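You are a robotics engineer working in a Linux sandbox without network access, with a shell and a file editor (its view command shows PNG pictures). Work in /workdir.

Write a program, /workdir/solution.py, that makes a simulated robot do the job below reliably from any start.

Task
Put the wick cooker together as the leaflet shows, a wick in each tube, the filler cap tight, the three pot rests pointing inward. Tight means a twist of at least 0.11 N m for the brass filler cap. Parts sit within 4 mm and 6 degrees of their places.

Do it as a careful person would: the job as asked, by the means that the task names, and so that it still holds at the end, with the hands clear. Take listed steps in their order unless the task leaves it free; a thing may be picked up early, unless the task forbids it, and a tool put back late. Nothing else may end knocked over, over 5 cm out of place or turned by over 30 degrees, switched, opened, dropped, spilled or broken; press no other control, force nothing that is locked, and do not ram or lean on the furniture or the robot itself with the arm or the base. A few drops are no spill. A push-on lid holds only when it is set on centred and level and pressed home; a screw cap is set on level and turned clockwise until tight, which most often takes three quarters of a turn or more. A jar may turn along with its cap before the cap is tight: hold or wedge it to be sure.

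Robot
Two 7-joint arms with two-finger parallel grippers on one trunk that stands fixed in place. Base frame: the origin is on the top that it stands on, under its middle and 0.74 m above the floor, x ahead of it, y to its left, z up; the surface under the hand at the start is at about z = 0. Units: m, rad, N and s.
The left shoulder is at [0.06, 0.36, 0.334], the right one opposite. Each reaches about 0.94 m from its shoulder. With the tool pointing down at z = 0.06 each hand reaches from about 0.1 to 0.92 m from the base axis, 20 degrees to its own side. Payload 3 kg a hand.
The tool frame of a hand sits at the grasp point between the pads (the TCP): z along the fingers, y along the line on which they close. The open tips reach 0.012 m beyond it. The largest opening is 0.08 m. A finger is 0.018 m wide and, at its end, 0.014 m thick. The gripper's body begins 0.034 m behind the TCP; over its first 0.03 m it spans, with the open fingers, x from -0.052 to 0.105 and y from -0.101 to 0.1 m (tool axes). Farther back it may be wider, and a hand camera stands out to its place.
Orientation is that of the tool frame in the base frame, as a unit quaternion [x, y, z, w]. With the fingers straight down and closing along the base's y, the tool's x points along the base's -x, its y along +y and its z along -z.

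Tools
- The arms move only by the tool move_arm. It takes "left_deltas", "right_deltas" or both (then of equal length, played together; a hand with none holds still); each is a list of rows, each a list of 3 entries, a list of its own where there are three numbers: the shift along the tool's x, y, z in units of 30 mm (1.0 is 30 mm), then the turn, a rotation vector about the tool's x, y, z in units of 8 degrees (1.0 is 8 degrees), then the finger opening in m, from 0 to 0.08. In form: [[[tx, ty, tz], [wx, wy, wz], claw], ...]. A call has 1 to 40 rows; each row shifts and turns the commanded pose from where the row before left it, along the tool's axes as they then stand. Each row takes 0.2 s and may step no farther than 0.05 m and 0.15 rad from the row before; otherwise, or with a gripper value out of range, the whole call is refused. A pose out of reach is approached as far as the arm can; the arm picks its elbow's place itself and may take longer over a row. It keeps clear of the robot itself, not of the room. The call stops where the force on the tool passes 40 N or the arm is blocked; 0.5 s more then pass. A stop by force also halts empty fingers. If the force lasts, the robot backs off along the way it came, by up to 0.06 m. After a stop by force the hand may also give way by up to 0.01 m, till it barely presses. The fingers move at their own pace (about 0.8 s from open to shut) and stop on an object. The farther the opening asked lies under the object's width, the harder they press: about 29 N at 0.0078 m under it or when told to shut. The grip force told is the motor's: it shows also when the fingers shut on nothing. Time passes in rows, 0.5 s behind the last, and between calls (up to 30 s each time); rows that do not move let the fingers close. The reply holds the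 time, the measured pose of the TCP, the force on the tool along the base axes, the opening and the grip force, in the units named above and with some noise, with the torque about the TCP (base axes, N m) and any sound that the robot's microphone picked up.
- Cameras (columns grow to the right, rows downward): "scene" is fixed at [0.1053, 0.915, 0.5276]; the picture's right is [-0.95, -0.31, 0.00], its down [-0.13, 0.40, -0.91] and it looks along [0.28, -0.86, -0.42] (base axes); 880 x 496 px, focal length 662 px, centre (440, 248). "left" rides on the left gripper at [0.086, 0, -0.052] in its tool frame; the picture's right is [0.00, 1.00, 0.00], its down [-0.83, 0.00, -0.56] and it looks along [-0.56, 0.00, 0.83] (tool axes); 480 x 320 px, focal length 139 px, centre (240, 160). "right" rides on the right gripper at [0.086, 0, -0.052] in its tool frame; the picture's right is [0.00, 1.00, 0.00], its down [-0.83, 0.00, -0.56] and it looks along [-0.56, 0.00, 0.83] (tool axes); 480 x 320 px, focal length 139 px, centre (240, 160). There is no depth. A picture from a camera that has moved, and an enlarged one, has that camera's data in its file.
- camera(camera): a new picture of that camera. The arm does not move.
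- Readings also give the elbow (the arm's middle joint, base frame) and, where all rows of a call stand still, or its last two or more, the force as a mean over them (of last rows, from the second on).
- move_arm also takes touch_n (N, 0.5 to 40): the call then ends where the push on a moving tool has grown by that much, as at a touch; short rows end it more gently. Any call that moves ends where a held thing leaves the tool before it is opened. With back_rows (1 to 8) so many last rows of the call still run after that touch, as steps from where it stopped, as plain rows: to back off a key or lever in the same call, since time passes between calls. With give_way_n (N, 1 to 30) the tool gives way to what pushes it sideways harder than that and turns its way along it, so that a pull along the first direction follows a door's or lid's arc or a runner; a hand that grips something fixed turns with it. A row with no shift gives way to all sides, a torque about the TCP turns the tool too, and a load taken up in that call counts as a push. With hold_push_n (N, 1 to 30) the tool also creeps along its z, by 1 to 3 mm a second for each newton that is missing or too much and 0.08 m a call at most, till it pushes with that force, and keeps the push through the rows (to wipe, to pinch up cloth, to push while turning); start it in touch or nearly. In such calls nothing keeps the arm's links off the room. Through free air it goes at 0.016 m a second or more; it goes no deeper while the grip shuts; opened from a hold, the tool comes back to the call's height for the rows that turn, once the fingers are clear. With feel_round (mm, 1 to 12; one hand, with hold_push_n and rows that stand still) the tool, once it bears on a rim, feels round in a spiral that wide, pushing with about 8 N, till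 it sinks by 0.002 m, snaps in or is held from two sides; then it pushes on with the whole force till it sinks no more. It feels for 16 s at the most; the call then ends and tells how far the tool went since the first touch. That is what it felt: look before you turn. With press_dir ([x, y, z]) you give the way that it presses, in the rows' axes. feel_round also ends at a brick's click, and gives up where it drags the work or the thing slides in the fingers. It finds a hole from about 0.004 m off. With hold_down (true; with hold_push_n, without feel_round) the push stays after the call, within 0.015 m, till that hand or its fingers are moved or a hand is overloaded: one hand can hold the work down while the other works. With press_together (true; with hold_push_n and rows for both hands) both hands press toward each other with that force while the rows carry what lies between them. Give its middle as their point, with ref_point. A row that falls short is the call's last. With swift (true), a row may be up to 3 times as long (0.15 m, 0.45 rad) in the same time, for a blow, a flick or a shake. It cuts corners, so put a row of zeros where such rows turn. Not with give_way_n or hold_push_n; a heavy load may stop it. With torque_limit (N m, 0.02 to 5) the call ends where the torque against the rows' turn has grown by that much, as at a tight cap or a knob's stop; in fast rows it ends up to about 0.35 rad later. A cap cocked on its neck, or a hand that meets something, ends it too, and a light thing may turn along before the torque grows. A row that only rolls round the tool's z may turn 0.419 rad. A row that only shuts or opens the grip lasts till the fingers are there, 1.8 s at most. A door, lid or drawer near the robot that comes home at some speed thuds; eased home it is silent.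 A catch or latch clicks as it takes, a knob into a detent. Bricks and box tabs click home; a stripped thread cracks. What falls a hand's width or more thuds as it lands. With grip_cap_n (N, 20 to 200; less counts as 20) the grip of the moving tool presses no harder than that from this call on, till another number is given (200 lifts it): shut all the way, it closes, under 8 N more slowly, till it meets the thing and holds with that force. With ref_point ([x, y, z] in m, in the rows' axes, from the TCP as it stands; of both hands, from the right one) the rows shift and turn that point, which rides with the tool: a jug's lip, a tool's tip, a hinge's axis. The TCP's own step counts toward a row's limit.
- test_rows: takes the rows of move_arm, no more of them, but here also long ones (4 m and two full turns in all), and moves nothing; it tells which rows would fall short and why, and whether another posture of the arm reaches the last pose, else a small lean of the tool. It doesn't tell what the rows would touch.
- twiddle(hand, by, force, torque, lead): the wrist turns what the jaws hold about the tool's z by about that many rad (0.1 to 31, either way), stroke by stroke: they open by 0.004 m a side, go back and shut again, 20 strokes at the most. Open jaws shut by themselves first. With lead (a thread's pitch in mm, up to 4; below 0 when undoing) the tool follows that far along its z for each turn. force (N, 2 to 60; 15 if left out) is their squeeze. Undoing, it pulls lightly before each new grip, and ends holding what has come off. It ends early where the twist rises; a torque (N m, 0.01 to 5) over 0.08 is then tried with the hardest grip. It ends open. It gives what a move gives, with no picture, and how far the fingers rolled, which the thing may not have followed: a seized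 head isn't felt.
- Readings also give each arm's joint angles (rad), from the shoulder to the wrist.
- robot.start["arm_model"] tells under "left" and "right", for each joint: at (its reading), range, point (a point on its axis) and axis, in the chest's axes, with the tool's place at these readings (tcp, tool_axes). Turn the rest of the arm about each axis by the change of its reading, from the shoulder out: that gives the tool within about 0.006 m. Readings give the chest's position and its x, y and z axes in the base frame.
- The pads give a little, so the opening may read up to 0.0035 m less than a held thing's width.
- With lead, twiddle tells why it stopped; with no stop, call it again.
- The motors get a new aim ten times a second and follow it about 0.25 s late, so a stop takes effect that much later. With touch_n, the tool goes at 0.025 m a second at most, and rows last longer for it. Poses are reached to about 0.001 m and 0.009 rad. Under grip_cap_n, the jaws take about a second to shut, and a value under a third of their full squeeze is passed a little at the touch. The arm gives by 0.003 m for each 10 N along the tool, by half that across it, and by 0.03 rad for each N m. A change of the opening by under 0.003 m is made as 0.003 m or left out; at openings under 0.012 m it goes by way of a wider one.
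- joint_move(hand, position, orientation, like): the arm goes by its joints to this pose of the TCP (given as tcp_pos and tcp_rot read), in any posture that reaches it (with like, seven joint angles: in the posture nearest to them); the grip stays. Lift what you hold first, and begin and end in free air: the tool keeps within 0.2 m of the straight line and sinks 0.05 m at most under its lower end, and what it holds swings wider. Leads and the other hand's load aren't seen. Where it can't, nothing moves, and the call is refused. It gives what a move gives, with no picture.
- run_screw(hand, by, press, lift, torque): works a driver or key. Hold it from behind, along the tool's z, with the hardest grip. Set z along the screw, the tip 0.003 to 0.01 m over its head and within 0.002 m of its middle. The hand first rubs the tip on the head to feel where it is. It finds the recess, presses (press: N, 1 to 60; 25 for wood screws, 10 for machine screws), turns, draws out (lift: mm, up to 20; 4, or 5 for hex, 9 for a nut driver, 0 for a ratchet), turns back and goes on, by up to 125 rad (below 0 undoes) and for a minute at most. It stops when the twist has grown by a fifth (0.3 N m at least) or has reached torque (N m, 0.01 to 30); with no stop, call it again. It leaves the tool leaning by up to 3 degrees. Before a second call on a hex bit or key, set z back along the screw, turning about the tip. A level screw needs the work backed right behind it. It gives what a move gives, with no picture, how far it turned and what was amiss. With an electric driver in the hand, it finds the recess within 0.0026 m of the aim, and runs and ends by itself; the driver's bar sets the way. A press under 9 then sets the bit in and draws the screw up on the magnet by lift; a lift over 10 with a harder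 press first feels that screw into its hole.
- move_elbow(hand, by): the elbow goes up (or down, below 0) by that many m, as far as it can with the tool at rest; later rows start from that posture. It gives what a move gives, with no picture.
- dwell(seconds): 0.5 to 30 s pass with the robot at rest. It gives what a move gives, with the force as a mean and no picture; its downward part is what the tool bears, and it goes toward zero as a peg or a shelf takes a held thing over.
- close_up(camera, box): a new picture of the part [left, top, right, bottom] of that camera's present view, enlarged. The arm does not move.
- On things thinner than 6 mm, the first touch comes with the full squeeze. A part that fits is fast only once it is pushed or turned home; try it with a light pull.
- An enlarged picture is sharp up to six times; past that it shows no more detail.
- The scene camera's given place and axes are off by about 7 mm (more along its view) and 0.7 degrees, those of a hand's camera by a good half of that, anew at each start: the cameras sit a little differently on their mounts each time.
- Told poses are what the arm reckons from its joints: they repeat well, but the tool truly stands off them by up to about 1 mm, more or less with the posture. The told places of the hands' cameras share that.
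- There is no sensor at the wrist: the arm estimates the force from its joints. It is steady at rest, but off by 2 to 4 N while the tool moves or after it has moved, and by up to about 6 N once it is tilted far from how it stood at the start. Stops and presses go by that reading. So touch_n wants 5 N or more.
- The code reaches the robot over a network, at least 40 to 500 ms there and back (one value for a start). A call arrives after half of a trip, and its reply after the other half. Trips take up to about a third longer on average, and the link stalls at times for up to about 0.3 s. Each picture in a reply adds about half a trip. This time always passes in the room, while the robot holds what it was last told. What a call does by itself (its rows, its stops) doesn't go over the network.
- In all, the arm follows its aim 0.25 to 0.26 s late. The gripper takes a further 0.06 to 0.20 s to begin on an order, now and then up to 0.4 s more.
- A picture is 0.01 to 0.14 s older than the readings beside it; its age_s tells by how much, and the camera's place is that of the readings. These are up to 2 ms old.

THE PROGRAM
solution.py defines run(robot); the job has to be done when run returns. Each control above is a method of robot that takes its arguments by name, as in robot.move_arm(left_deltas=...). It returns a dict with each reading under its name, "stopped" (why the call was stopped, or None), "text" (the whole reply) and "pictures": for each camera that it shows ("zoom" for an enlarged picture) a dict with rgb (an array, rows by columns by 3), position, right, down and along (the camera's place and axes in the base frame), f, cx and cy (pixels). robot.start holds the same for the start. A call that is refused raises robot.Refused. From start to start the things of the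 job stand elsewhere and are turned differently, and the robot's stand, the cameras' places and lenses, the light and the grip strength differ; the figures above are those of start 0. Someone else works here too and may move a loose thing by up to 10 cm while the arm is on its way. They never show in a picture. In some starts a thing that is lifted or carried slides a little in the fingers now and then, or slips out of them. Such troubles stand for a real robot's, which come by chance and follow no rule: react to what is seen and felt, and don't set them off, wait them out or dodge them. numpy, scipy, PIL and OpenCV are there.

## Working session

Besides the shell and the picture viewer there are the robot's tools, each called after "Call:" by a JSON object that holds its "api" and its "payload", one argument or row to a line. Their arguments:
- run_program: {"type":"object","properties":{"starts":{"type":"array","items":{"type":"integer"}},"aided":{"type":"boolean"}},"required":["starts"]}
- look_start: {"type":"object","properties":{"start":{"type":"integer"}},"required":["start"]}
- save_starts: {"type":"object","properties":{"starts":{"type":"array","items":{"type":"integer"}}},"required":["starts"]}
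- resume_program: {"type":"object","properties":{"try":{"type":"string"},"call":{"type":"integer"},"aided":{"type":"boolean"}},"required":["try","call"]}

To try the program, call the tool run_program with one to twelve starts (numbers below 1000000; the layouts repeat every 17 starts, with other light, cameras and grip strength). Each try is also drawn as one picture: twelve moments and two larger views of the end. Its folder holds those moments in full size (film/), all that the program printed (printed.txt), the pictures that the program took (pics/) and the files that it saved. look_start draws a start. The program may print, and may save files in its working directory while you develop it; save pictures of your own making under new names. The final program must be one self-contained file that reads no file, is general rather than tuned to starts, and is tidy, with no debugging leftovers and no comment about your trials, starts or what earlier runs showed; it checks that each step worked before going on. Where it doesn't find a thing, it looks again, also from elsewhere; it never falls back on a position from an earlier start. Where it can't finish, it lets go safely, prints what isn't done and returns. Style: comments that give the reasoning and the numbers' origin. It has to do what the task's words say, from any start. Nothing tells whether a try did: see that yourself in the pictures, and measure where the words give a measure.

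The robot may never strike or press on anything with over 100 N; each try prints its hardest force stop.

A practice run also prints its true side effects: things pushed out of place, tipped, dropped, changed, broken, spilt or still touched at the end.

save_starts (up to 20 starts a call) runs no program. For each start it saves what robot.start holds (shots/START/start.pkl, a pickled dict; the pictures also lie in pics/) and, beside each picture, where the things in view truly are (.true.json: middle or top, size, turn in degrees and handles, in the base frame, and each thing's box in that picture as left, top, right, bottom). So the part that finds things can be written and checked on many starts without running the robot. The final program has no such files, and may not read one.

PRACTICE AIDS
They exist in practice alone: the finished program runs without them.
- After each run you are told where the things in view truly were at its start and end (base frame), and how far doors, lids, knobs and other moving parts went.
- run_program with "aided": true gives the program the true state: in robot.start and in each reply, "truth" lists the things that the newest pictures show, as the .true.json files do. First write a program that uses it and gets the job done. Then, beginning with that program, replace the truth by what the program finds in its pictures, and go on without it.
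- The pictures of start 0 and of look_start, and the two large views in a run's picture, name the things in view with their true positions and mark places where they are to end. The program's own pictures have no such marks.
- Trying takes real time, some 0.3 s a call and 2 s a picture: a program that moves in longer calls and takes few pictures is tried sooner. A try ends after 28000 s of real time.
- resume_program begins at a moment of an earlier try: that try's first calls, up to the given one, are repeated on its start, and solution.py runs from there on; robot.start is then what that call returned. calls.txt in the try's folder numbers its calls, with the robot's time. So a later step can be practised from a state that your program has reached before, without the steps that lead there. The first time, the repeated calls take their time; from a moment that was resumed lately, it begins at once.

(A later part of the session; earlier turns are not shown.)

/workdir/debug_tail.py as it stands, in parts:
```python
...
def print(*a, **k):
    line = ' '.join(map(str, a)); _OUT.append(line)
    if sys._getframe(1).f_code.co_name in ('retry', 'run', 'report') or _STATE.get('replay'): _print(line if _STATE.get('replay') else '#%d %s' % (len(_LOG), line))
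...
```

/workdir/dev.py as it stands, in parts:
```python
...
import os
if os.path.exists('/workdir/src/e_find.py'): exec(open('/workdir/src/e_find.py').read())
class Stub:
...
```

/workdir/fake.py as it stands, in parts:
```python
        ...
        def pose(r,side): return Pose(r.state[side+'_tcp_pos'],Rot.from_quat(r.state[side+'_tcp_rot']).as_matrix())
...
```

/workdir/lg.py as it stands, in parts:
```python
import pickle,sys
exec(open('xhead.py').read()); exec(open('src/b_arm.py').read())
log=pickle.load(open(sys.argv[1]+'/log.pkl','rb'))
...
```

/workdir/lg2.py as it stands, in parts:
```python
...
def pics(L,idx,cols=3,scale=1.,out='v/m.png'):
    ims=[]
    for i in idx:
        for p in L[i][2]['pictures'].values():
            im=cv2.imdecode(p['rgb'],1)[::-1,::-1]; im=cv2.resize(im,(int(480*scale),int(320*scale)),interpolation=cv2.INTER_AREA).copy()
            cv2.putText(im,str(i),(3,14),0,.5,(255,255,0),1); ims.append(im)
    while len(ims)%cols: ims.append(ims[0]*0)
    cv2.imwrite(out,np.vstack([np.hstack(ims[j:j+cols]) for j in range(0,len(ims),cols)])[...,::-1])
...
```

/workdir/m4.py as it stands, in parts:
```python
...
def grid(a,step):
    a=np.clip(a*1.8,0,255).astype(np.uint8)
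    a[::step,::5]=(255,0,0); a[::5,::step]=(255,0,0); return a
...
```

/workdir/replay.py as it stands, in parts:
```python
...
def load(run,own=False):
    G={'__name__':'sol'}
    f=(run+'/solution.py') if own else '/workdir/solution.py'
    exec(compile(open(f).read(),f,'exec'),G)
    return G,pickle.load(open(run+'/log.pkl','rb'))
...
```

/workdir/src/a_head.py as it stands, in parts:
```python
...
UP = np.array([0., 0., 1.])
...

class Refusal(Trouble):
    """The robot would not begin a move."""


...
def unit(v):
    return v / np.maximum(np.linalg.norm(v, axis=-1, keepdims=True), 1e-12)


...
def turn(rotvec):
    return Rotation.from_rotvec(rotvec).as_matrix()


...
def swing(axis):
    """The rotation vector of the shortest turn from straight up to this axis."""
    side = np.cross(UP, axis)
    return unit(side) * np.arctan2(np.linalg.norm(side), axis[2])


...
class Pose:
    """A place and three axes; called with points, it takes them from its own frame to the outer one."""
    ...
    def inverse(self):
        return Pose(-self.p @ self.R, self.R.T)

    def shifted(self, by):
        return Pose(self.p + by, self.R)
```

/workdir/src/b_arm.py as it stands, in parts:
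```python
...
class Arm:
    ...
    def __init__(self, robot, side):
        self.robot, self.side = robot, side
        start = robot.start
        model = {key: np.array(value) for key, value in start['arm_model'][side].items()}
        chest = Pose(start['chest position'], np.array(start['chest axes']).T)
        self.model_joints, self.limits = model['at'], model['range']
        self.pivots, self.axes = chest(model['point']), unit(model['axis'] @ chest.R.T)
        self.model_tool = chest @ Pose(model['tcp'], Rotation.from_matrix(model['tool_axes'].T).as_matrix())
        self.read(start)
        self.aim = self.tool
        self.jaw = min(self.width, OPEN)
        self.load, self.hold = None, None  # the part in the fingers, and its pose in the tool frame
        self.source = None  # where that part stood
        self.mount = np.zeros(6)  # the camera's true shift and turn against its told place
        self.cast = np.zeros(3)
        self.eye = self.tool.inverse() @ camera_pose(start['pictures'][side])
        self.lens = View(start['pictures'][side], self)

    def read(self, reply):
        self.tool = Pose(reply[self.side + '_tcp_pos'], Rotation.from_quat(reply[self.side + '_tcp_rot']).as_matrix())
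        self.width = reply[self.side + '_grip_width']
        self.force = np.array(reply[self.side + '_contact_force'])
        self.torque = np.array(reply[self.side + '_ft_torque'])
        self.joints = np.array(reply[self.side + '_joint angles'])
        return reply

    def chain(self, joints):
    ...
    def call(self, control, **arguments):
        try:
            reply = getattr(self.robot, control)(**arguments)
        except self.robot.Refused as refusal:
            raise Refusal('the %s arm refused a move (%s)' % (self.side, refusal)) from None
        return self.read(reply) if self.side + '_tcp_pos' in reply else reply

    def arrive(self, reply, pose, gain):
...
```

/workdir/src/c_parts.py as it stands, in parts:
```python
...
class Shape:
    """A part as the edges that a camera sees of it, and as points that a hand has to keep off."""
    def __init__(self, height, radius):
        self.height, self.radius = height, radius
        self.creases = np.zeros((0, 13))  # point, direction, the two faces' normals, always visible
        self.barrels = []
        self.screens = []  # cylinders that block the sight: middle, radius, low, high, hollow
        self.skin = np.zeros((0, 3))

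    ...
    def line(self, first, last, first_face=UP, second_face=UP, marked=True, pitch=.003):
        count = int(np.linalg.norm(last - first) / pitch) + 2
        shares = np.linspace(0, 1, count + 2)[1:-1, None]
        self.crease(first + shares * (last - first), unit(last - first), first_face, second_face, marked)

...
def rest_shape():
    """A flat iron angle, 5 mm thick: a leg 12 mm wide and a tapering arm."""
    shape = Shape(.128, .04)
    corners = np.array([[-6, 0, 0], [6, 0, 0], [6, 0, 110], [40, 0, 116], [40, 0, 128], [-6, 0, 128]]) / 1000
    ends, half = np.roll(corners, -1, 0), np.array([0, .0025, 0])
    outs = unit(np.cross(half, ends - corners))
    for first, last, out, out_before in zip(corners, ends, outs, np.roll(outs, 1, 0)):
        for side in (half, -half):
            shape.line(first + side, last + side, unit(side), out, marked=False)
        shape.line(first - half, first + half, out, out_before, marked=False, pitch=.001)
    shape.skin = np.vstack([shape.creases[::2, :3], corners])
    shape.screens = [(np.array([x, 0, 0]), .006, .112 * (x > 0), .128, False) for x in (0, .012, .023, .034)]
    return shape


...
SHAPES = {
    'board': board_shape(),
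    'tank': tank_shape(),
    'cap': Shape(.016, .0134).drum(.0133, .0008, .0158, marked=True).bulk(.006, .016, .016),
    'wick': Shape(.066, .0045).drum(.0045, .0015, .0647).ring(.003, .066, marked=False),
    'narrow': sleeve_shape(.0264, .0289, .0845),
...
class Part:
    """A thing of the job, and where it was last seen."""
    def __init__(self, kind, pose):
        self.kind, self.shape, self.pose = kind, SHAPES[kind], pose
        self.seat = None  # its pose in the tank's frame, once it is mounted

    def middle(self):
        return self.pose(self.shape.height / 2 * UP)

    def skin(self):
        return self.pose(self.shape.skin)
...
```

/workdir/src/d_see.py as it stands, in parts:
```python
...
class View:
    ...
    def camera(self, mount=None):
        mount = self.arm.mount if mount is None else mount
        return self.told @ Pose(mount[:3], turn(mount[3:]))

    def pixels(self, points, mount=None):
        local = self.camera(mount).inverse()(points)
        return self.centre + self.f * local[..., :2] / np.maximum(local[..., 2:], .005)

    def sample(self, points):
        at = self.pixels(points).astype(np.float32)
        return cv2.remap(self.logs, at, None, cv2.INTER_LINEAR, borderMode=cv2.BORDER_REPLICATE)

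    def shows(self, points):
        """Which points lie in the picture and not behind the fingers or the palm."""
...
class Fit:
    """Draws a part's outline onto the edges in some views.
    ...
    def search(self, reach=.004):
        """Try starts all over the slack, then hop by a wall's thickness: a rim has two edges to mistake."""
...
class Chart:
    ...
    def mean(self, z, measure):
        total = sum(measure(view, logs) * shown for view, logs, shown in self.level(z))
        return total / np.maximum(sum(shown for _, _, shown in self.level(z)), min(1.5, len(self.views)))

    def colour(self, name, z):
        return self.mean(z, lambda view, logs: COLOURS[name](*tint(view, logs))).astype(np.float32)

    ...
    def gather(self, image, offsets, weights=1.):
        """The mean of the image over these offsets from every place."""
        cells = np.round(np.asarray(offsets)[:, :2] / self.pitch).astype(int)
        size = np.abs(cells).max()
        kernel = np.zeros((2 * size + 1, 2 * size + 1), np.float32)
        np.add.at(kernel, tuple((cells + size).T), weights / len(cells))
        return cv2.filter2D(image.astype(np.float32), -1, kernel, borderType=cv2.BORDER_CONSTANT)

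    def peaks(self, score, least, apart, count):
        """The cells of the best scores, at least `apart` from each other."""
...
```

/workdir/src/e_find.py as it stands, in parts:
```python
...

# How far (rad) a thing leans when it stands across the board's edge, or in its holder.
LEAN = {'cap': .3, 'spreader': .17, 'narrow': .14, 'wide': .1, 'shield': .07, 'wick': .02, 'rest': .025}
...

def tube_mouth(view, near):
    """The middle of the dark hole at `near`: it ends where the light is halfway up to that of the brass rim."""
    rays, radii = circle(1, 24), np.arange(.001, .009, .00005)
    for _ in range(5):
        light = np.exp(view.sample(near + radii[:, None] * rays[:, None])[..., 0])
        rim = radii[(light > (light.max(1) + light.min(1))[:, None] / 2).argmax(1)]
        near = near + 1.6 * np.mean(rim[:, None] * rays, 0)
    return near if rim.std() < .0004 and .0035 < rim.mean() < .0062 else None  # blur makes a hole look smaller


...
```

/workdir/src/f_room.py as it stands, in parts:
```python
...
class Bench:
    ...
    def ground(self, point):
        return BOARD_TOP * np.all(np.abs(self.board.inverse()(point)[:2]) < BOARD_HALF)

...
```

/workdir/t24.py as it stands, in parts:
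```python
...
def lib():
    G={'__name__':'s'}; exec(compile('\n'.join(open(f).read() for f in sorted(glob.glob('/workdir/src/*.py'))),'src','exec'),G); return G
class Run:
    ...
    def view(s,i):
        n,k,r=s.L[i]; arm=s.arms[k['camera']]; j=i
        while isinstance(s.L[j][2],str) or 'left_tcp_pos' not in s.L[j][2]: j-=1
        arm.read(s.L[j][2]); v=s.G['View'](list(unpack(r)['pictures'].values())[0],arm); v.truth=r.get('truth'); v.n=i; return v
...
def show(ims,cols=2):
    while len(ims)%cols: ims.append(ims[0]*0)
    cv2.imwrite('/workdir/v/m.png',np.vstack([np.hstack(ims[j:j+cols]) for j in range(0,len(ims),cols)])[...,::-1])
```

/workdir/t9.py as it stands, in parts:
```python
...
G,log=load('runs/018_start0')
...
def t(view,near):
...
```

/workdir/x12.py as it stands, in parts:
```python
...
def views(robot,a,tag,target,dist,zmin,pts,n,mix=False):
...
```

```bash
cd /workdir && awk '/== rest/{c++} c>=1 && c<=3' runs/033_start4/debug.txt | cut -c1-170 | grep -v " locate " | head -60; python lg2.py 033:4 404 440 rest | cut -c1-250
```

```text
== rest  call 395 t 803 cpu 123
  plan right [ 0.4553 -0.1465  0.1279] lean 1 yaw -179
    fit #399 confirm rest n1 sup 0.66 d [-0.0 -0.0 -0.2] [ 0.  -0.   0.1] tilt 2.6 err [-1.3 -2.3 1.0] true tilt 3
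  plan right [ 0.4543 -0.1453  0.1278] lean 1 yaw -175
    fit #402 confirm rest n1 sup 0.55 d [0.1 -0.2 -0.2] [ 0.2  0.1 -0.5] tilt 2.1 err [-1.3 -1.8 0.6] true tilt 3
    fit #405 confirm rest n1 sup 0.71 d [-0.1 0.1 -0.1] [ 0.2 -0.6 -0.3] tilt 0.9 err [-1.0 -0.2 0.4] true tilt 3
  picked call 408 w 0.0050
    fit #411 measure_over_seat rest n2 sup 0.76 d [0.0 -0.1 -1.0] [ 0.  -0.8 -0.1] tilt 0.6 err [2.1 1.9 -0.2] true tilt 2
    fit #413 see_tank tank n2 sup 0.83 d [-0.1 -0.2 -0.0] [ 0.  -0.  -0.5] tilt 0.0 err [0.3 -0.3 0.2] true tilt 0
    fit #417 measure_over_seat rest n2 sup 0.86 d [0.0 0.0 -1.0] [ 0.1 -1.4 -0.1] tilt 1.3 err [2.7 3.4 -0.4] true tilt 3
    fit #419 see_tank tank n2 sup 0.76 d [0.1 0.3 -0.0] [-0.   0.   0.1] tilt 0.0 err [0.4 -0.0 0.2] true tilt 0
   STOP 421 move_arm stopped in row 6 (right hand): the force on the tool changed by as much as was asked; the commanded pose now lies on the row's line, as far along as 
   STOP 423 move_arm stopped in row 2 (right hand): the force on the tool changed by as much as was asked; the commanded pose now lies on the row's line, as far along as 
Trying again: the pot rest stopped 26 mm short of its seat.
== rest  call 425 t 868 cpu 130
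    fit #429 measure_over_seat rest n2 sup 0.81 d [0.0 0.0 -2.4] [ 0.2 -3.8  0.2] tilt 4.1 err [4.3 6.6 -1.6] true tilt 4
    fit #431 see_tank tank n2 sup 0.73 d [-0.1 -0.4 -0.0] [ 0.  -0.  -0.2] tilt 0.0 err [0.3 -0.4 0.2] true tilt 0
    fit #434 measure_over_seat rest n2 sup 0.84 d [0.0 0.0 -0.5] [ 0.  -0.4  0. ] tilt 0.2 err [4.2 7.2 -2.8] true tilt 9
    fit #436 see_tank tank n2 sup 0.73 d [0.2 -0.3 -0.0] [ 0.  -0.   0.1] tilt 0.0 err [0.5 -0.7 0.2] true tilt 0
    fit #440 measure_over_seat rest n2 sup 0.90 d [-0.0 0.1 -0.1] [-0.1 -0.2 -0.3] tilt 0.5 err [3.9 6.9 -3.4] true tilt 9
    fit #442 see_tank tank n2 sup 0.74 d [-0.5 0.4 -0.0] [-0.   0.   0.2] tilt 0.0 err [-0.1 -0.3 0.1] true tilt 0
    fit #447 sits_right rest n1 sup 0.41 d [0.4 -0.2 1.4] [-0.8 -0.3 -0.6] tilt 0.8 err [97.3 64.8 117.4] true tilt 90
    fit #458 turn_tank tank n3 sup 0.64 d [-2.3 -0.1 -0.0] [-0.   0.   0.4] tilt 0.0 err [-0.4 -0.4 -0.0] true tilt 0
    fit #464 sits_right rest n3 sup 0.24 d [0.3 0.3 0.8] [ 0.5 -0.  -0.3] tilt 0.5 err [96.8 65.3 116.9] true tilt 90
    fit #464 confirm rest n1 sup 0.33 d [-0.1 -0.2 0.1] [-0.1  0.2 -0. ] tilt 1.1 err [103.9 64.0 60.8] true tilt 90
Trying again: the pot rest is not where it was.
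== rest  call 465 t 916 cpu 139
  scan [ 0.3195 -0.0529  0.    ]
  plan right [ 0.4556 -0.197   0.1279] lean -0 yaw -179
    fit #474 confirm rest n1 sup 0.66 d [0.0 0.0 -0.5] [-0.   0.1  0. ] tilt 1.4 err [-2.8 -1.0 0.6] true tilt 3
  plan right [ 0.4511 -0.1972  0.1278] lean 1 yaw 180
    fit #477 confirm rest n1 sup 0.84 d [-0.3 0.0 -0.3] [0.1 0.6 0.1] tilt 1.7 err [-3.4 -1.3 0.9] true tilt 3
    fit #480 confirm rest n1 sup 0.68 d [-0.1 -0.1 -0.1] [ 0.  -0.2 -0.2] tilt 1.1 err [-3.1 -1.4 1.0] true tilt 3
  picked call 483 w 0.0050
    fit #486 measure_over_seat rest n2 sup 0.79 d [0.0 -0.1 -2.3] [ 0.2 -0.8  0.1] tilt 0.9 err [2.8 3.9 -1.6] true tilt 4
    fit #488 see_tank tank n2 sup 0.79 d [0.3 -0.0 -0.0] [ 0.   0.  -0.1] tilt 0.0 err [-0.1 -0.4 -0.1] true tilt 0
    fit #492 measure_over_seat rest n2 sup 0.86 d [0.0 0.0 -1.2] [ 0.1 -1.6  0. ] tilt 1.5 err [3.9 5.7 -2.5] true tilt 5
    fit #494 see_tank tank n2 sup 0.74 d [0.1 0.4 -0.0] [0.  0.  0.1] tilt 0.0 err [-0.0 -0.0 -0.1] true tilt 0
   STOP 496 move_arm stopped in row 6 (right hand): the force on the tool changed by as much as was asked; the commanded pose now lies on the row's line, as far along as 
   STOP 497 move_arm stopped in row 2 (right hand): it sank and bears again, or is held from two sides; the commanded pose is now the measured one
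    fit #501 sits_right rest n1 sup 0.35 d [-0.4 0.1 0.4] [-1.3 -1.  -0.1] tilt 1.7 err [98.4 62.4 119.1] true tilt 90
    fit #512 turn_tank tank n3 sup 0.61 d [2.7 2.5 0.2] [-0.  -0.   1.1] tilt 0.0 err [0.7 0.4 0.2] true tilt 0
    fit #518 sits_right rest n3 sup 0.26 d [0.2 -0.3 -1.0] [-2.9 -0.1  0. ] tilt 2.9 err [98.9 63.0 117.4] true tilt 90
    fit #518 confirm rest n1 sup 0.50 d [0.1 0.4 -0.3] [ 0.2 -0.3  0.1] tilt 2.7 err [105.1 67.6 62.9] true tilt 90
Trying again: the pot rest is not where it was.
404 move_ r 10 {'touch_n': 6.0} [ 0.4547 -0.145   0.1275] z [-0.011 -0.04  -0.999] F [0.6, 1.4, 1.0] w 0.0248 
405 close_up [('n pot rest', [0.438, -0.147, 0.071], 3, 0.0), ('n pot rest', [0.438, -0.197, 0.071], 3, 0.0), ('n pot rest', [0.438, -0.247, 0.071], 3, 0.0)]
406 move_ r 1 {} [ 0.4553 -0.1453  0.1276] z [-0.011 -0.03  -0.999] F [1.3, 0.1, 1.0] w 0.005 
407 move_ r 8 {} [ 0.4541 -0.1455  0.1674] z [-0.011 -0.04  -0.999] F [-0.9, -0.4, -0.9] w 0.005 
408 move_ r 8 {} [ 0.4542 -0.1446  0.2799] z [-0.011 -0.04  -0.999] F [-2.0, 0.3, -1.2] w 0.005 
409 joint r 0 {} [ 0.313  -0.0521  0.3076] z [ 0.006  0.01  -1.   ] F [-1.4, -0.3, -0.5] w 0.005 
410 close_up [('n pot rest', [0.321, -0.038, 0.251], 2, -122.0), ('n pot rest', [0.436, -0.197, 0.071], 3, 0.0), ('n pot rest', [0.436, -0.247, 0.071], 3, 0.0)]
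411 close_up [('n pot rest', [0.321, -0.038, 0.251], 2, -122.0), ('n pot rest', [0.436, -0.197, 0.071], 3, 0.0), ('n pot rest', [0.436, -0.247, 0.071], 3, 0.0)]
412 close_up [('n pot rest', [0.321, -0.038, 0.251], 2, -122.0), ('n pot rest', [0.436, -0.197, 0.071], 3, 0.0), ('n pot rest', [0.436, -0.247, 0.071], 3, 0.0)]
413 close_up [('n pot rest', [0.321, -0.038, 0.251], 2, -122.0), ('n pot rest', [0.436, -0.197, 0.071], 3, 0.0), ('n pot rest', [0.436, -0.247, 0.071], 3, 0.0)]
414 move_ r 1 {} [ 0.3117 -0.0524  0.3089] z [ 0.001 -0.002 -1.   ] F [0.1, -0.4, -0.2] w 0.005 
415 move_ r 19 {'touch_n': 10.0} [ 0.3122 -0.0522  0.2252] z [ 0.001 -0.002 -1.   ] F [-0.9, 1.2, 1.5] w 0.005 
416 close_up [('n pot rest', [0.32, -0.039, 0.169], 3, -122.0), ('n pot rest', [0.436, -0.197, 0.071], 3, 0.0), ('n pot rest', [0.436, -0.247, 0.071], 3, 0.0)]
417 close_up [('n pot rest', [0.32, -0.039, 0.168], 3, -122.0), ('n pot rest', [0.436, -0.197, 0.071], 3, 0.0), ('n pot rest', [0.436, -0.247, 0.071], 3, 0.0)]
418 close_up [('n pot rest', [0.32, -0.039, 0.168], 3, -122.0), ('n pot rest', [0.436, -0.197, 0.071], 3, 0.0), ('n pot rest', [0.436, -0.247, 0.071], 3, 0.0)]
419 close_up [('n pot rest', [0.32, -0.039, 0.168], 3, -122.0), ('n pot rest', [0.436, -0.197, 0.071], 3, 0.0), ('n pot rest', [0.436, -0.247, 0.071], 3, 0.0)]
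420 move_ r 1 {} [ 0.3124 -0.052   0.2257] z [-0.015 -0.015 -1.   ] F [-0.4, 1.0, 0.2] w 0.005 
421 move_ r 10 {'touch_n': 6.0} [ 0.3124 -0.0519  0.2125] z [-0.014 -0.017 -1.   ] F [-1.4, -1.1, 1.5] w 0.005 stopped in row 6 (right hand): the force on the tool changed
422 move_ r 2 {'hold_push_n': 6.0, 'feel_round': 3, 'press_dir': [-0.02361665783361331, 0.002220521464319101, 0.9997186217917505]} [ 0.3149 -0.051   0.2122] z [-0.01  -0.015 -1.   ] F [-3.0, 2.4, 5.0] w 0.005 
423 move_ r 8 {'touch_n': 6.0} [ 0.3149 -0.0518  0.2122] z [-0.011 -0.013 -1.   ] F [-2.0, 0.4, 2.5] w 0.005 stopped in row 2 (right hand): the force on the tool changed
424 move_ r 4 {} [ 0.3138 -0.0525  0.2248] z [-0.009 -0.016 -1.   ] F [-1.0, 0.9, -1.0] w 0.005 
425 move_ r 1 {} [ 0.3138 -0.0524  0.2247] z [-0.009 -0.016 -1.   ] F [-1.0, 0.9, -1.0] w 0.005 
426 move_ r 7 {} [ 0.3145 -0.0521  0.31  ] z [-0.009 -0.016 -1.   ] F [-1.6, 0.0, -0.5] w 0.005 
427 joint r 0 {} [ 0.3126 -0.0516  0.3103] z [-0.009 -0.016 -1.   ] F [-1.5, -1.3, 0.0] w 0.005 
428 close_up [('n pot rest', [0.32, -0.039, 0.253], 4, -122.0), ('n pot rest', [0.436, -0.197, 0.071], 3, 0.0), ('n pot rest', [0.436, -0.247, 0.071], 3, 0.0)]
429 close_up [('n pot rest', [0.32, -0.039, 0.253], 4, -122.0), ('n pot rest', [0.436, -0.197, 0.071], 3, 0.0), ('n pot rest', [0.436, -0.247, 0.071], 3, 0.0)]
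430 close_up [('n pot rest', [0.32, -0.04, 0.253], 4, -122.0), ('n pot rest', [0.436, -0.197, 0.071], 3, 0.0), ('n pot rest', [0.436, -0.247, 0.071], 3, 0.0)]
431 close_up [('n pot rest', [0.32, -0.04, 0.253], 4, -122.0), ('n pot rest', [0.436, -0.197, 0.071], 3, 0.0), ('n pot rest', [0.436, -0.247, 0.071], 3, 0.0)]
432 move_ r 1 {} [ 0.3123 -0.0523  0.312 ] z [-0.042 -0.08  -0.996] F [0.3, 0.8, -0.1] w 0.005 
433 close_up [('n pot rest', [0.318, -0.044, 0.254], 9, -122.0), ('n pot rest', [0.436, -0.197, 0.071], 3, 0.0), ('n pot rest', [0.436, -0.247, 0.071], 3, 0.0)]
434 close_up [('n pot rest', [0.318, -0.044, 0.254], 9, -122.0), ('n pot rest', [0.436, -0.197, 0.071], 3, 0.0), ('n pot rest', [0.436, -0.247, 0.071], 3, 0.0)]
435 close_up [('n pot rest', [0.318, -0.044, 0.254], 9, -122.0), ('n pot rest', [0.436, -0.197, 0.071], 3, 0.0), ('n pot rest', [0.436, -0.247, 0.071], 3, 0.0)]
436 close_up [('n pot rest', [0.318, -0.044, 0.254], 8, -122.0), ('n pot rest', [0.436, -0.197, 0.071], 3, 0.0), ('n pot rest', [0.436, -0.247, 0.071], 3, 0.0)]
437 move_ r 1 {} [ 0.3123 -0.0522  0.312 ] z [-0.042 -0.08  -0.996] F [-1.3, 0.8, 0.0] w 0.005 
438 move_ r 19 {'touch_n': 10.0} [ 0.3128 -0.0518  0.2284] z [-0.042 -0.08  -0.996] F [-1.8, -0.9, -0.4] w 0.005 
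439 close_up [('n pot rest', [0.319, -0.043, 0.171], 9, -122.0), ('n pot rest', [0.436, -0.197, 0.071], 3, 0.0), ('n pot rest', [0.436, -0.247, 0.071], 3, 0.0)]
440 close_up [('n pot rest', [0.319, -0.043, 0.171], 9, -122.0), ('n pot rest', [0.436, -0.197, 0.071], 3, 0.0), ('n pot rest', [0.436, -0.247, 0.071], 3, 0.0)]
```

```bash
cd /workdir && python - <<'E'
import pickle,lg2
L=pickle.load(open('runs/033_start4/log.pkl','rb'))
lg2.pics(L,[399,402,405,410,411,413,416,417,419,439,440,442],3,1.)
E
```

```text
(no output)
```

View /workdir/v/m.png

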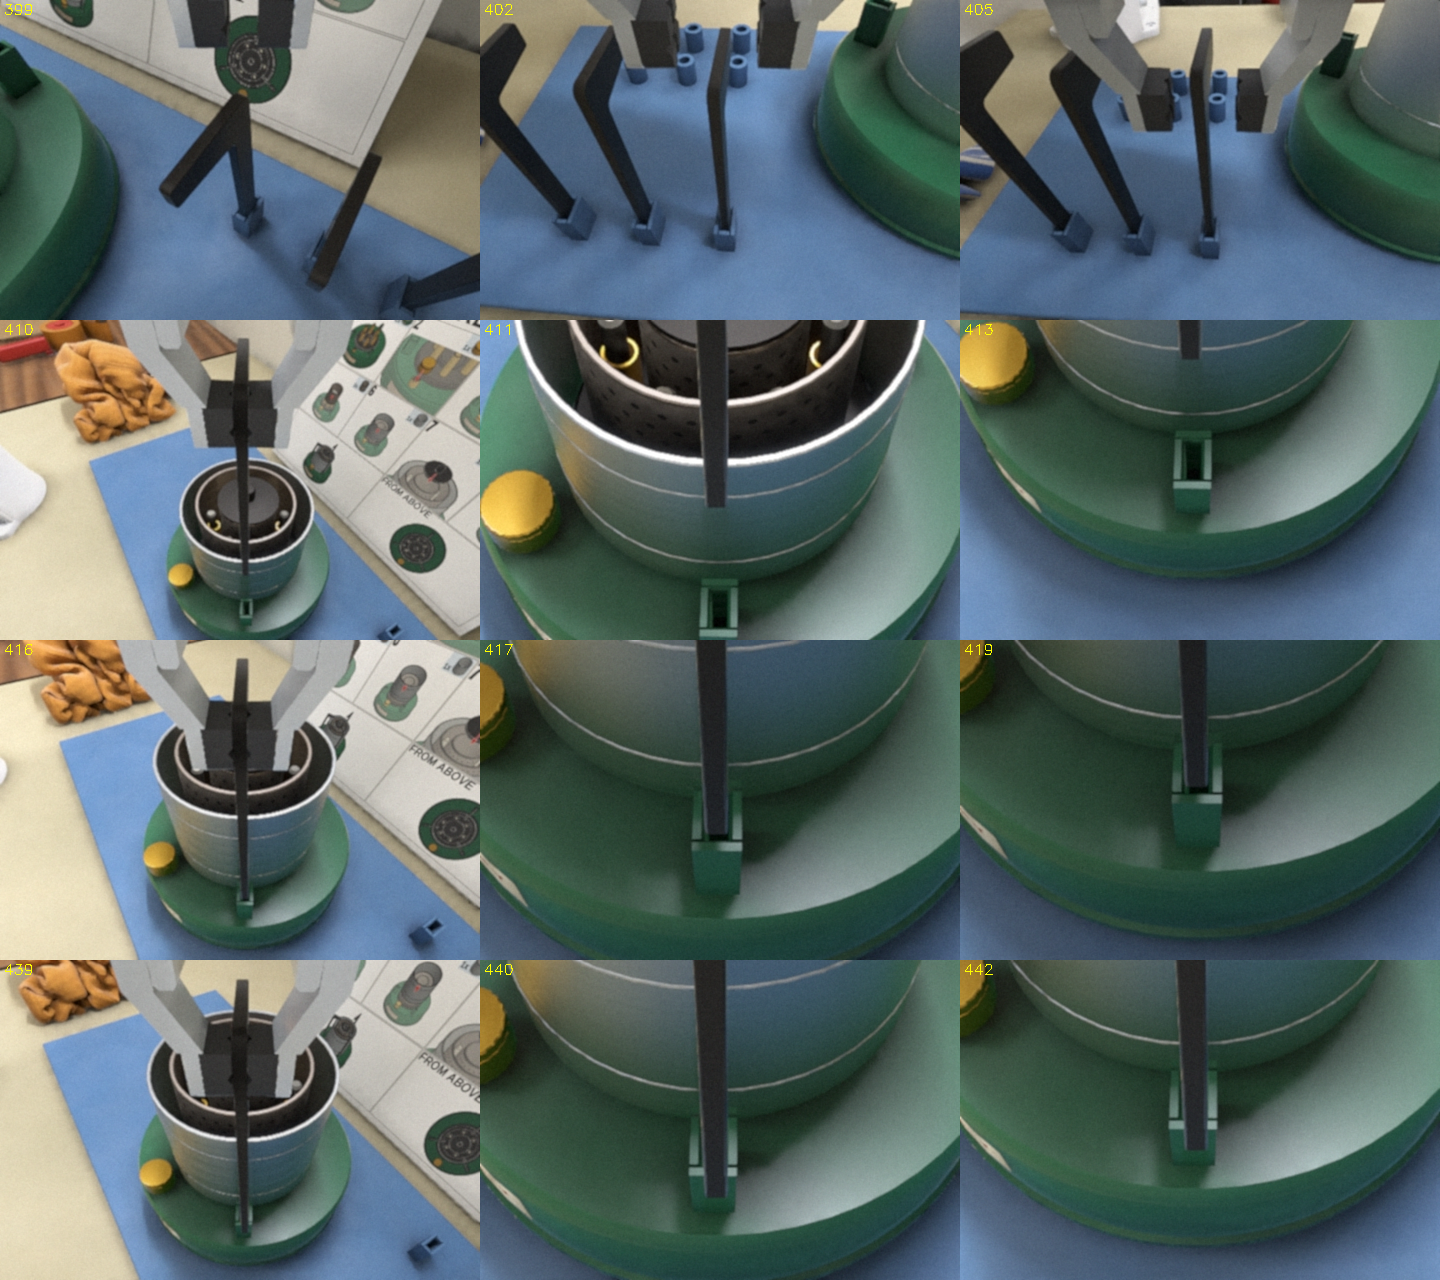

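```bash
cd /workdir && cat t20.py; cat > t29.py <<'E'
"""strip ends of held rests in recorded pictures"""
from t24 import *
G=lib(); Pose,Part=G['Pose'],G['Part']; UP=G['UP']
ims=[]
for name in sys.argv[1:]:
    r=Run(G,name)
    for m in re.finditer(r'fit #(\d+) measure_over_seat rest n2',r.debug):
        i=int(m.group(1)); out=[]
        for j,(a,b) in ((i-1,([-.02,0,-.008],[-.06,0,-.008])),(i,([.006,0,.09],[.006,0,.15]))):
            v=r.view(j); line=np.linspace(a,b,300)
            P=v.tool(line[None]+np.linspace(-.008,.008,40)[:,None,None]*np.array([0,1,0]))
            out.append(np.clip((np.exp(v.sample(P))-6)*1.6,0,255).astype(np.uint8))
        im=np.hstack(out).copy(); cv2.putText(im,'%s %d'%(name,i),(3,10),0,.35,(255,255,0),1); ims.append(im); ims[-1][-1]=255
show(ims,2)
E
python t29.py 033:3 033:4 033:6
```

```text
"""true in-hand positions of carried parts"""
import sys,pickle,glob,numpy as np
from scipy.spatial.transform import Rotation as Rot
np.set_printoptions(suppress=True,precision=1,linewidth=200)
for d in sys.argv[1:]:
    L=pickle.load(open(d+'/log.pkl','rb')); st={}; last={}
    print('==',d)
    for i,(n,k,r) in enumerate(L):
        if isinstance(r,str): continue
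        for s in('left','right'):
            if s+'_tcp_pos' in r: st[s]=(np.array(r[s+'_tcp_pos']),Rot.from_quat(r[s+'_tcp_rot']).as_matrix(),r[s+'_grip_width'],r[s+'_gripper_force'])
        if r.get('truth') and r.get('pictures'):
            for s in st:
                p,R,w,f=st[s]
                ts=[(np.linalg.norm(np.array(t['centre'])-p),t) for t in r['truth'] if 'centre' in t and any(x in t['name'] for x in('cap','wick','sleeve','shield','spreader','rest'))]
                if not ts: continue
                dd,t=min(ts,key=lambda a:a[0])
                loc=1000*(np.array(t['centre'])-p)@R
                if f>5 and dd<.09:
                    if last.get(s): print('  before',last[s]); last[s]=None
                    print('     #%d %s %s %s tilt %s w %.4f'%(i,s,t['name'],loc,t['tilt'],w))
                elif dd<.09: last[s]='#%d %s %s %s tilt %s'%(i,s,t['name'],loc,t['tilt'])
```

View /workdir/v/m.png

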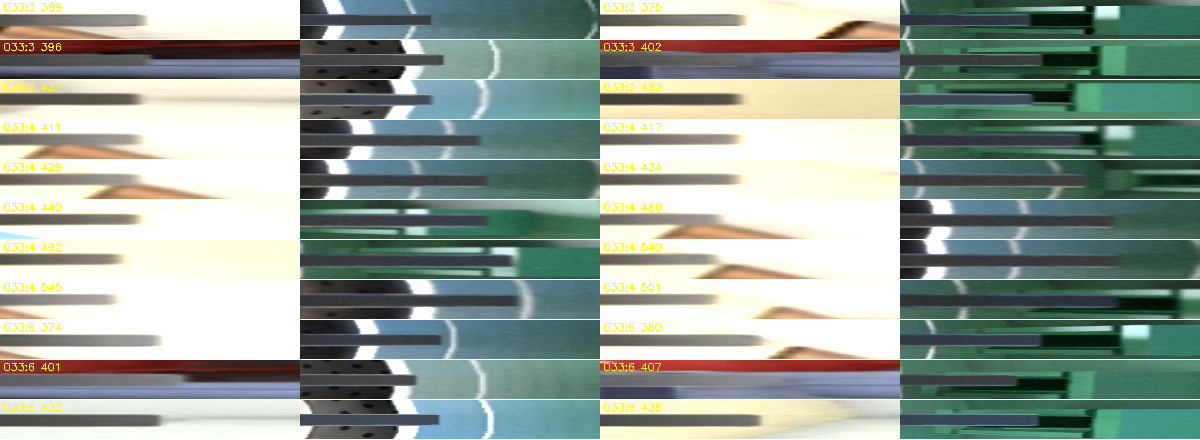

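```bash
cd /workdir && python - <<'E'
import pickle
for run in ('033_start4','033_start3'):
    L=pickle.load(open('runs/%s/log.pkl'%run,'rb')); last=None; n=0
    for i,(nm,k,r) in enumerate(L[:560]):
        if isinstance(r,str) or not r.get('truth') or not r.get('pictures'): continue
        ts=[t for t in r['truth'] if 'rest' in t['name'] and abs(t['centre'][1]+.247)<.01 and t['centre'][2]<.08]
        if ts:
            s=str({k:v for k,v in ts[0].items() if k not in('box','name')})
            if s!=last and n<8: print(run,i,s[:230]); n+=1
            last=s
E
```

```text
033_start4 0 {'centre': [0.438, -0.247, 0.072], 'size': [0.046, 0.005, 0.128], 'yaw': 0.0, 'tilt': 1, 'foot_top_z': [0.007, 0.136]}
033_start4 91 {'centre': [0.438, -0.247, 0.072], 'size': [0.046, 0.005, 0.128], 'yaw': 0.0, 'tilt': 2, 'foot_top_z': [0.007, 0.136]}
033_start4 146 {'centre': [0.438, -0.247, 0.071], 'size': [0.046, 0.005, 0.128], 'yaw': 0.0, 'tilt': 3, 'foot_top_z': [0.006, 0.136]}
033_start4 410 {'centre': [0.436, -0.247, 0.071], 'size': [0.046, 0.005, 0.128], 'yaw': 0.0, 'tilt': 3, 'foot_top_z': [0.006, 0.136]}
033_start3 0 {'centre': [0.438, -0.247, 0.072], 'size': [0.046, 0.005, 0.128], 'yaw': 0.0, 'tilt': 1, 'foot_top_z': [0.007, 0.136]}
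033_start3 91 {'centre': [0.438, -0.247, 0.072], 'size': [0.046, 0.005, 0.128], 'yaw': 0.0, 'tilt': 2, 'foot_top_z': [0.007, 0.136]}
033_start3 122 {'centre': [0.438, -0.247, 0.071], 'size': [0.046, 0.005, 0.128], 'yaw': 0.0, 'tilt': 2, 'foot_top_z': [0.007, 0.136]}
033_start3 256 {'centre': [0.438, -0.247, 0.071], 'size': [0.046, 0.005, 0.128], 'yaw': 0.0, 'tilt': 2, 'foot_top_z': [0.006, 0.136]}
033_start3 306 {'centre': [0.438, -0.247, 0.071], 'size': [0.046, 0.005, 0.128], 'yaw': 0.0, 'tilt': 3, 'foot_top_z': [0.006, 0.136]}
```

```bash
cd /workdir && python - <<'E'
def edit(p,*pairs):
    s=open(p).read()
    for a,b in pairs:
        assert s.count(a)==1,(p,s.count(a),a)
        s=s.replace(a,b)
    open(p,'w').write(s)
def between(p,a,b):
    s=open(p).read(); return s[s.index(a):s.index(b)]

edit('src/a_head.py',('''class Refusal(Trouble):''','''class Slip(Trouble):
    """What the fingers held has left them."""


class Refusal(Trouble):'''))
edit('src/b_arm.py',
('''        self.load, self.hold = None, None  # the part in the fingers, and its pose in the tool frame
        self.source = None  # where that part stood
''','''        self.load, self.hold = None, None  # the part in the fingers, and its pose in the tool frame
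        self.source, self.grip = None, 0.  # where that part stood, and what the jaws read on it
'''),
('''        return self.read(reply) if self.side + '_tcp_pos' in reply else reply
''','''        if self.side + '_tcp_pos' in reply:
            self.read(reply)
        if self.load and self.width < self.grip - .002:
            self.aim = self.tool
            self.load.pose, self.load.lost, self.load = self.tool @ self.hold, True, None
            raise Slip('a part slipped out of the %s hand' % self.side)
        return reply
'''),
('''        self.joints = np.array(reply[self.side + '_joint angles'])
        return reply
''','''        self.joints = np.array(reply[self.side + '_joint angles'])
'''),
('''        self.force = np.array(reply[self.side + '_contact_force'])
        self.torque = np.array(reply[self.side + '_ft_torque'])
''',''))
edit('src/c_parts.py',
('''        self.seat = None  # its pose in the tank's frame, once it is mounted
''','''        self.seat = None  # its pose in the tank's frame, once it is mounted
        self.lost = False  # whether it has fallen or been moved since

    def lies(self):
        return abs(self.pose.R[2, 2]) < .7
'''))
E
grep -n "arm.force\|\.torque\|\.lost\|bench.parts\|self.parts" src/*.py fake.py debug_tail.py | cut -c1-160; sed -n 1,200p fake.py | head -90
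```

```text
src/b_arm.py:107:            self.load.pose, self.load.lost, self.load = self.tool @ self.hold, True, None
src/c_parts.py:148:        self.lost = False  # whether it has fallen or been moved since
src/f_room.py:105:        self.tank, self.parts = None, []
src/f_room.py:116:        return self.parts + [self.tank] * bool(self.tank)
src/f_room.py:122:        return [part for part in self.parts if part.seat]
src/g_job.py:80:        self.lost = {}  # for each kind, where a part of it was last lost from sight
src/g_job.py:155:        return sum(step.kind == kind for step in self.steps) - sum(part.kind == kind for part in self.bench.parts)
src/g_job.py:180:        self.bench.parts.append(part)
src/g_job.py:185:        self.bench.parts.remove(part)
src/g_job.py:186:        self.lost[part.kind] = part.pose.p * [1, 1, 0]
src/g_job.py:191:        spot = self.lost.pop(kind, None)
src/g_job.py:195:            if not any(part.kind == kind and not part.seat for part in bench.parts):
src/g_job.py:197:        loose = [part for part in bench.parts if part.kind == kind and not part.seat]
"""kinematic dry run of the planner with truth in place of pictures"""
import sys,json,glob,pickle,time,numpy as np,data
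NAME={'cap':'filler cap','spreader':'spreader','wick':'cotton wick','rest':'pot rest','narrow':'narrow','wide':'wide','shield':'shield','tank':'tank'}
def world(s):
    T={}
    for f in glob.glob(f'/workdir/shots/{s}/pics/*.true.json'):
        d=json.load(open(f))
        for t in (d if isinstance(d,list) else d.get('things',d)): T[(t['name'],tuple(t.get('centre',[])))]=t
    T=list(T.values())
    if s in data.STARTS: T+=[t for t in data.load(s)[1] if not any(t['name']==u['name'] for u in T)]
    return T
def dry(s,verbose=False,tweak=None):
    G={'__name__':'sol'}; src='\n'.join(open(f).read() for f in sorted(glob.glob('/workdir/src/*.py'))); exec(compile(src,'src','exec'),G)
    Pose,turn,UP,Part,Rot=G['Pose'],G['turn'],G['UP'],G['Part'],G['Rotation']
    T=world(s); start=pickle.load(open(f'/workdir/shots/{s}/start.pkl','rb'))
    lf=[t for t in T if t['name']=='leaflet'][0]; Rb=turn(UP*np.radians(lf['yaw']+90))
    ws=[t for t in T if 'cotton wick' in t['name']]; Rb=turn(UP*np.radians(ws[0]['yaw']+90)); board=Pose(np.mean([t['centre'] for t in ws],0)*[1,1,0]-Rb@[-.085,-.218,0],Rb)
    parts=[]
    for k,n in NAME.items():
        for t in T:
            if n in t['name']:
                h=G['SHAPES'][k].height; c=np.array(t['centre'])
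                R=turn(UP*np.radians(t['yaw']+{'rest':180,'tank':-90}.get(k,0)))
                if t['tilt']>2:
                    l=board.inverse()(c); d=np.abs(l[:2])-[.15,.36]; i=d.argmax(); out=board.R[:,i]*np.sign(l[i])
                    R=turn(np.cross(UP,out)*np.radians(t['tilt']))
                parts.append(Part(k,Pose(c-R@([.017,0,.064] if k=='rest' else [0,0,h/2]),R)))
    if tweak: tweak(G,board,parts)
    tank=[p for p in parts if p.kind=='tank'][0]; parts.remove(tank)
    class Robot:
        class Refused(Exception): pass
        def __init__(r): r.start=start; r.state=dict(start); r.n=0; r.pics=0; r.width={}
        def put(r,side,P,j=None):
            a=[a for a in r.job.arms if a.side==side][0]
            if j is None:
                j,room=a.postures([P]); j=j[0]
                if room[0]<-.05: print('   ROW OUT OF REACH',side,P.p,room)
            r.state[side+'_tcp_pos']=P.p; r.state[side+'_tcp_rot']=Rot.from_matrix(P.R).as_quat(); r.state[side+'_joint angles']=j
            r.n+=1; return dict(r.state,stopped=None,text='')
        def pose(r,side): return Pose(r.state[side+'_tcp_pos'],Rot.from_quat(r.state[side+'_tcp_rot']).as_matrix())
        def move_arm(r,**k):
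            side='left' if 'left_deltas' in k else 'right'; P=r.pose(side)
            for t,w,c in k[side+'_deltas']: P=P@Pose(np.array(t)*.03,turn(np.array(w)*np.radians(8)))
            r.state[side+'_grip_width']=c if c>0 else G['HANDLING'][r.kind].width
            return r.put(side,P)
        def joint_move(r,hand,position,orientation,like): return r.put(hand,Pose(position,Rot.from_quat(orientation).as_matrix()),np.array(like))
        def twiddle(r,hand,**k): return dict(r.put(hand,r.pose(hand)),stopped='the twist at the wrist rose to the torque asked for',**{'fingers rolled':1.})
        def dwell(r,**k): return dict(r.state,stopped=None,text='')
    robot=Robot()
    class V:
        def __init__(v,arm): v.arm,v.tool=arm,arm.tool; robot.pics+=1
    G['Arm'].picture=lambda a,points=None: V(a)
    def ok(f,*a): f.support=1.; return f
    G['Fit'].search=G['Fit'].descend=ok
    G['colour_cast']=lambda v: np.zeros(3); G['Chart']=lambda views,middle,half,*a: (middle,half)
    def guesses(k,ch,n):
        if k=='board': yield Part(k,board)
        elif k=='tank': yield Part(k,tank.pose)
        elif n: yield from [Part(k,p.pose) for p in parts if p.kind==k and np.all(np.abs(p.pose.p-ch[0])[:2]<ch[1])]
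    G['guesses']=guesses; G['sight_tubes']=lambda v,m: tank.pose(G['TUBES']); G['solve_mount']=lambda v,m:(np.zeros(6),tank.pose) if len(v)>=4 else 1/0
    G['turn_tank']=lambda t,v,o=(): ok(G['Fit'](tank,v,np.zeros(6)))
    G['locate']=lambda p,v,*a,**k: ok(G['Fit'](p,v,np.zeros(6)))
    Job=G['Job']; init=Job.__init__
    def i2(j,r): robot.job=j; init(j,r)
    Job.__init__=i2; pick=Job.pick; out=[]
    def p2(j,part,*a):
        robot.kind=part.kind; arm=pick(j,part,*a); R=arm.hold.inverse().R
        out.append('%s:%s%.0f'%(part.kind[:2],arm.side[0],abs(np.degrees(np.arcsin(R[2,0]))))); return arm
    Job.pick=p2
    ps=Job.plan_strokes
    def ps2(j,c):
        r=ps(j,c); out.append('tw:%s%.1f'%(r[0].side[0],r[2])); return r
    Job.plan_strokes=ps2
    t0=time.time(); G['run'](robot); print(s,' '.join(out),'calls',robot.n,'pics',robot.pics,'%.0fs'%(time.time()-t0),flush=True)
if __name__=='__main__':
    for s in map(int,sys.argv[1:]): dry(s)
```

```bash
cd /workdir && cat > ed.py <<'E'
def edit(p,*pairs):
    s=open(p).read()
    for a,b in pairs:
        assert s.count(a)==1,(p,s.count(a),a)
        s=s.replace(a,b)
    open(p,'w').write(s)
def swap(p,a,b,new):
    """replace from the start of a up to the start of b (None: to the end)"""
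    s=open(p).read(); assert s.count(a)==1,(a,s.count(a)); i=s.index(a); j=len(s) if b is None else s.index(b,i+1)
    open(p,'w').write(s[:i]+new+s[j:])
E
python - <<'E'
from ed import *
edit('src/f_room.py',
("        return self.parts + [self.tank] * bool(self.tank)","        return [part for part in self.parts if not part.lost] + [self.tank] * bool(self.tank)"))

# ---- finding
swap('src/e_find.py','# How far (rad) a thing leans','def tube_mouth(','''def fallen_guesses(kind, chart, count):
    """Rough poses of a thing that lies on its side, on the bench or on top of something."""
    shape = SHAPES[kind]
    along = np.linspace(.004, shape.height - .004, 24)[:, None] * UP
    if kind == 'rest':
        arm = np.linspace([.008, 0, .122], [.038, 0, .122], 12)
        inside = np.r_[along, arm]
        outside = np.r_[along - [.012, 0, 0], along[:-4] + [.012, 0, 0], arm + .012 * UP, arm - .016 * UP]
    else:
        inside = np.vstack([along + [x * shape.radius, 0, 0] for x in (-.4, .4)])
        outside = np.vstack([along + [x * (shape.radius + .005), 0, 0] for x in (-1, 1)]
                            + [[[0, 0, -.007], [0, 0, shape.height + .007]]] * 8)
    middle = shape.height / 2 * UP
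    offsets = np.r_[inside, outside] - middle
    weights = np.r_[np.full(len(inside), 1 / len(inside)), np.full(len(outside), -1 / len(outside))] * len(offsets)
    poses = [Pose(z * UP, turn(UP * yaw) @ turn([side * np.pi / 2, 0, 0]))
             for z in shape.flat + np.arange(0, .08, .008) for yaw in np.radians(np.arange(0, 360, 9))
             for side in ((1, -1) if kind == 'rest' else (1,) * (yaw < 3.1))]
    images = {z: chart.colour(FALLS_AS[kind], z)**2 for z in {pose.p[2] for pose in poses}}
    score, best = np.zeros(chart.grid.shape[:2]), np.zeros(chart.grid.shape[:2], int)
    for index, pose in enumerate(poses):
        match = chart.gather(images[pose.p[2]], offsets @ pose.R.T, weights)
        score, best = np.maximum(score, match), np.where(match > score, index, best)
    for cell in chart.peaks(score, .3, .025, count):
        yield Part(kind, poses[best[cell]].shifted(chart.grid[cell]) @ Pose(-middle))


FALLS_AS = {'wick': 'cotton', 'narrow': 'iron', 'rest': 'iron'}  # the parts that are taller than wide, and their colours
# How far (rad) a thing leans when it stands across the board's edge, or in its holder.
LEAN = {'cap': .3, 'spreader': .17, 'narrow': .14, 'wide': .1, 'shield': .07, 'wick': .02, 'rest': .04}


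def locate(part, views, others, ground, reach=.005):
    """Fit a loose part near its rough pose. A standing one is tilted about the feature that it was found by."""
    kind, shape, others = part.kind, part.shape, [other for other in others if other is not part]
    if part.lies():
        pivot, slack = shape.height / 2 * UP, [.004, .004, .006, .15, .15, .08]
    else:
        pivot = (.01 if kind == 'spreader' else shape.height) * UP
        slack = [.004, .004, .003, LEAN[kind], LEAN[kind], .08 * (kind == 'rest')]
    free = Fit(part, views, slack, Pose(part.pose(pivot)), others).search(reach)
    found, at = free.pose(), free.pose()(pivot)
    # A small tilt or rise is hard to tell from none, and none is far more likely. Only a rest leans in its holder.
    if part.lies():
        up = UP @ found.R * [kind != 'rest', 1, 0]
        R, height, turns = turn(-swing(found.R @ unit(up))) @ found.R, shape.flat, [0, 0, .03]
    else:
        R, turns = (found.R, [LEAN[kind]] * 3) if kind == 'rest' else (np.eye(3), [0] * 3)
        height = pivot[2] * R[2, 2]
    level = Part(kind, Pose(np.r_[at[:2], ground(at) + height], R) @ Pose(-pivot))
    if R[:, 2] @ found.R[:, 2] < np.cos(.15) or abs(ground(at) + height - at[2]) > .015:
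        return free
    level = Fit(level, views, [.002, .002, .0005] + turns, others=others).search(.003)
    return level if level.support > free.support - .08 else free


def strip_end(view, inside, beyond):
    """The point between these two at which an evenly coloured strip ends, if it shows an end."""
    line = np.linspace(inside, beyond, int(2 * np.linalg.norm(view.pixels(inside) - view.pixels(beyond))) + 10)
    aside = unit(np.cross(beyond - inside, inside - view.camera().p))
    light = np.exp(view.sample(line + np.array([-.0008, 0, .0008])[:, None, None] * aside)).mean(0)
    change = np.linalg.norm(np.log(light[8:] / light[:-8]), axis=1) * view.shows(line[8:])  # over four pixels
    first = np.argmax(change > .25)
    steepest = np.linalg.norm(light[8:] - light[:-8], axis=1)[first:first + 10].argmax()
    return line[4 + first + steepest] if change[first] > .25 else None


def rest_by_ends(rest, views, slack, frame):
    """Seen edge on, a rest shows how it hangs only by the far end of its top and by the end of its leg."""
    eye = views[0].camera().p
    side = np.sign(rest.pose.inverse()(eye)[0])
    ends = ([.017 - .023 * side, 0, .128], [-.014 * side, 0, 0]), ([.006 * side, 0, 0], [0, 0, -.025])
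    normal, pull = np.diag(np.array(slack)**-2.), np.zeros(6)
    for view, (end, way) in zip(views, ends):
        end, way = rest.pose(end), rest.pose.R @ way
        seen = strip_end(view, end - way, end + way)
        if seen is not None:
            across = unit(np.cross(rest.pose.R[:, 1], seen - eye)) / .0003  # about half a pixel
            row = np.r_[across @ frame.R, np.cross(end - frame.p, across) @ frame.R]
            normal, pull = normal + np.outer(row, row), pull + row * (across @ (seen - end))
    return Fit(rest, views, slack, frame).pose(np.linalg.solve(normal, pull))


''')
edit('src/c_parts.py',
('''        self.height, self.radius = height, radius
''','''        self.height, self.radius = height, radius
        self.flat = radius  # how high its axis is when it lies on its side
'''),
('''    shape = Shape(.128, .04)
''','''    shape = Shape(.128, .04)
    shape.flat = .0025
'''))
E
```

```text
(no output)
```

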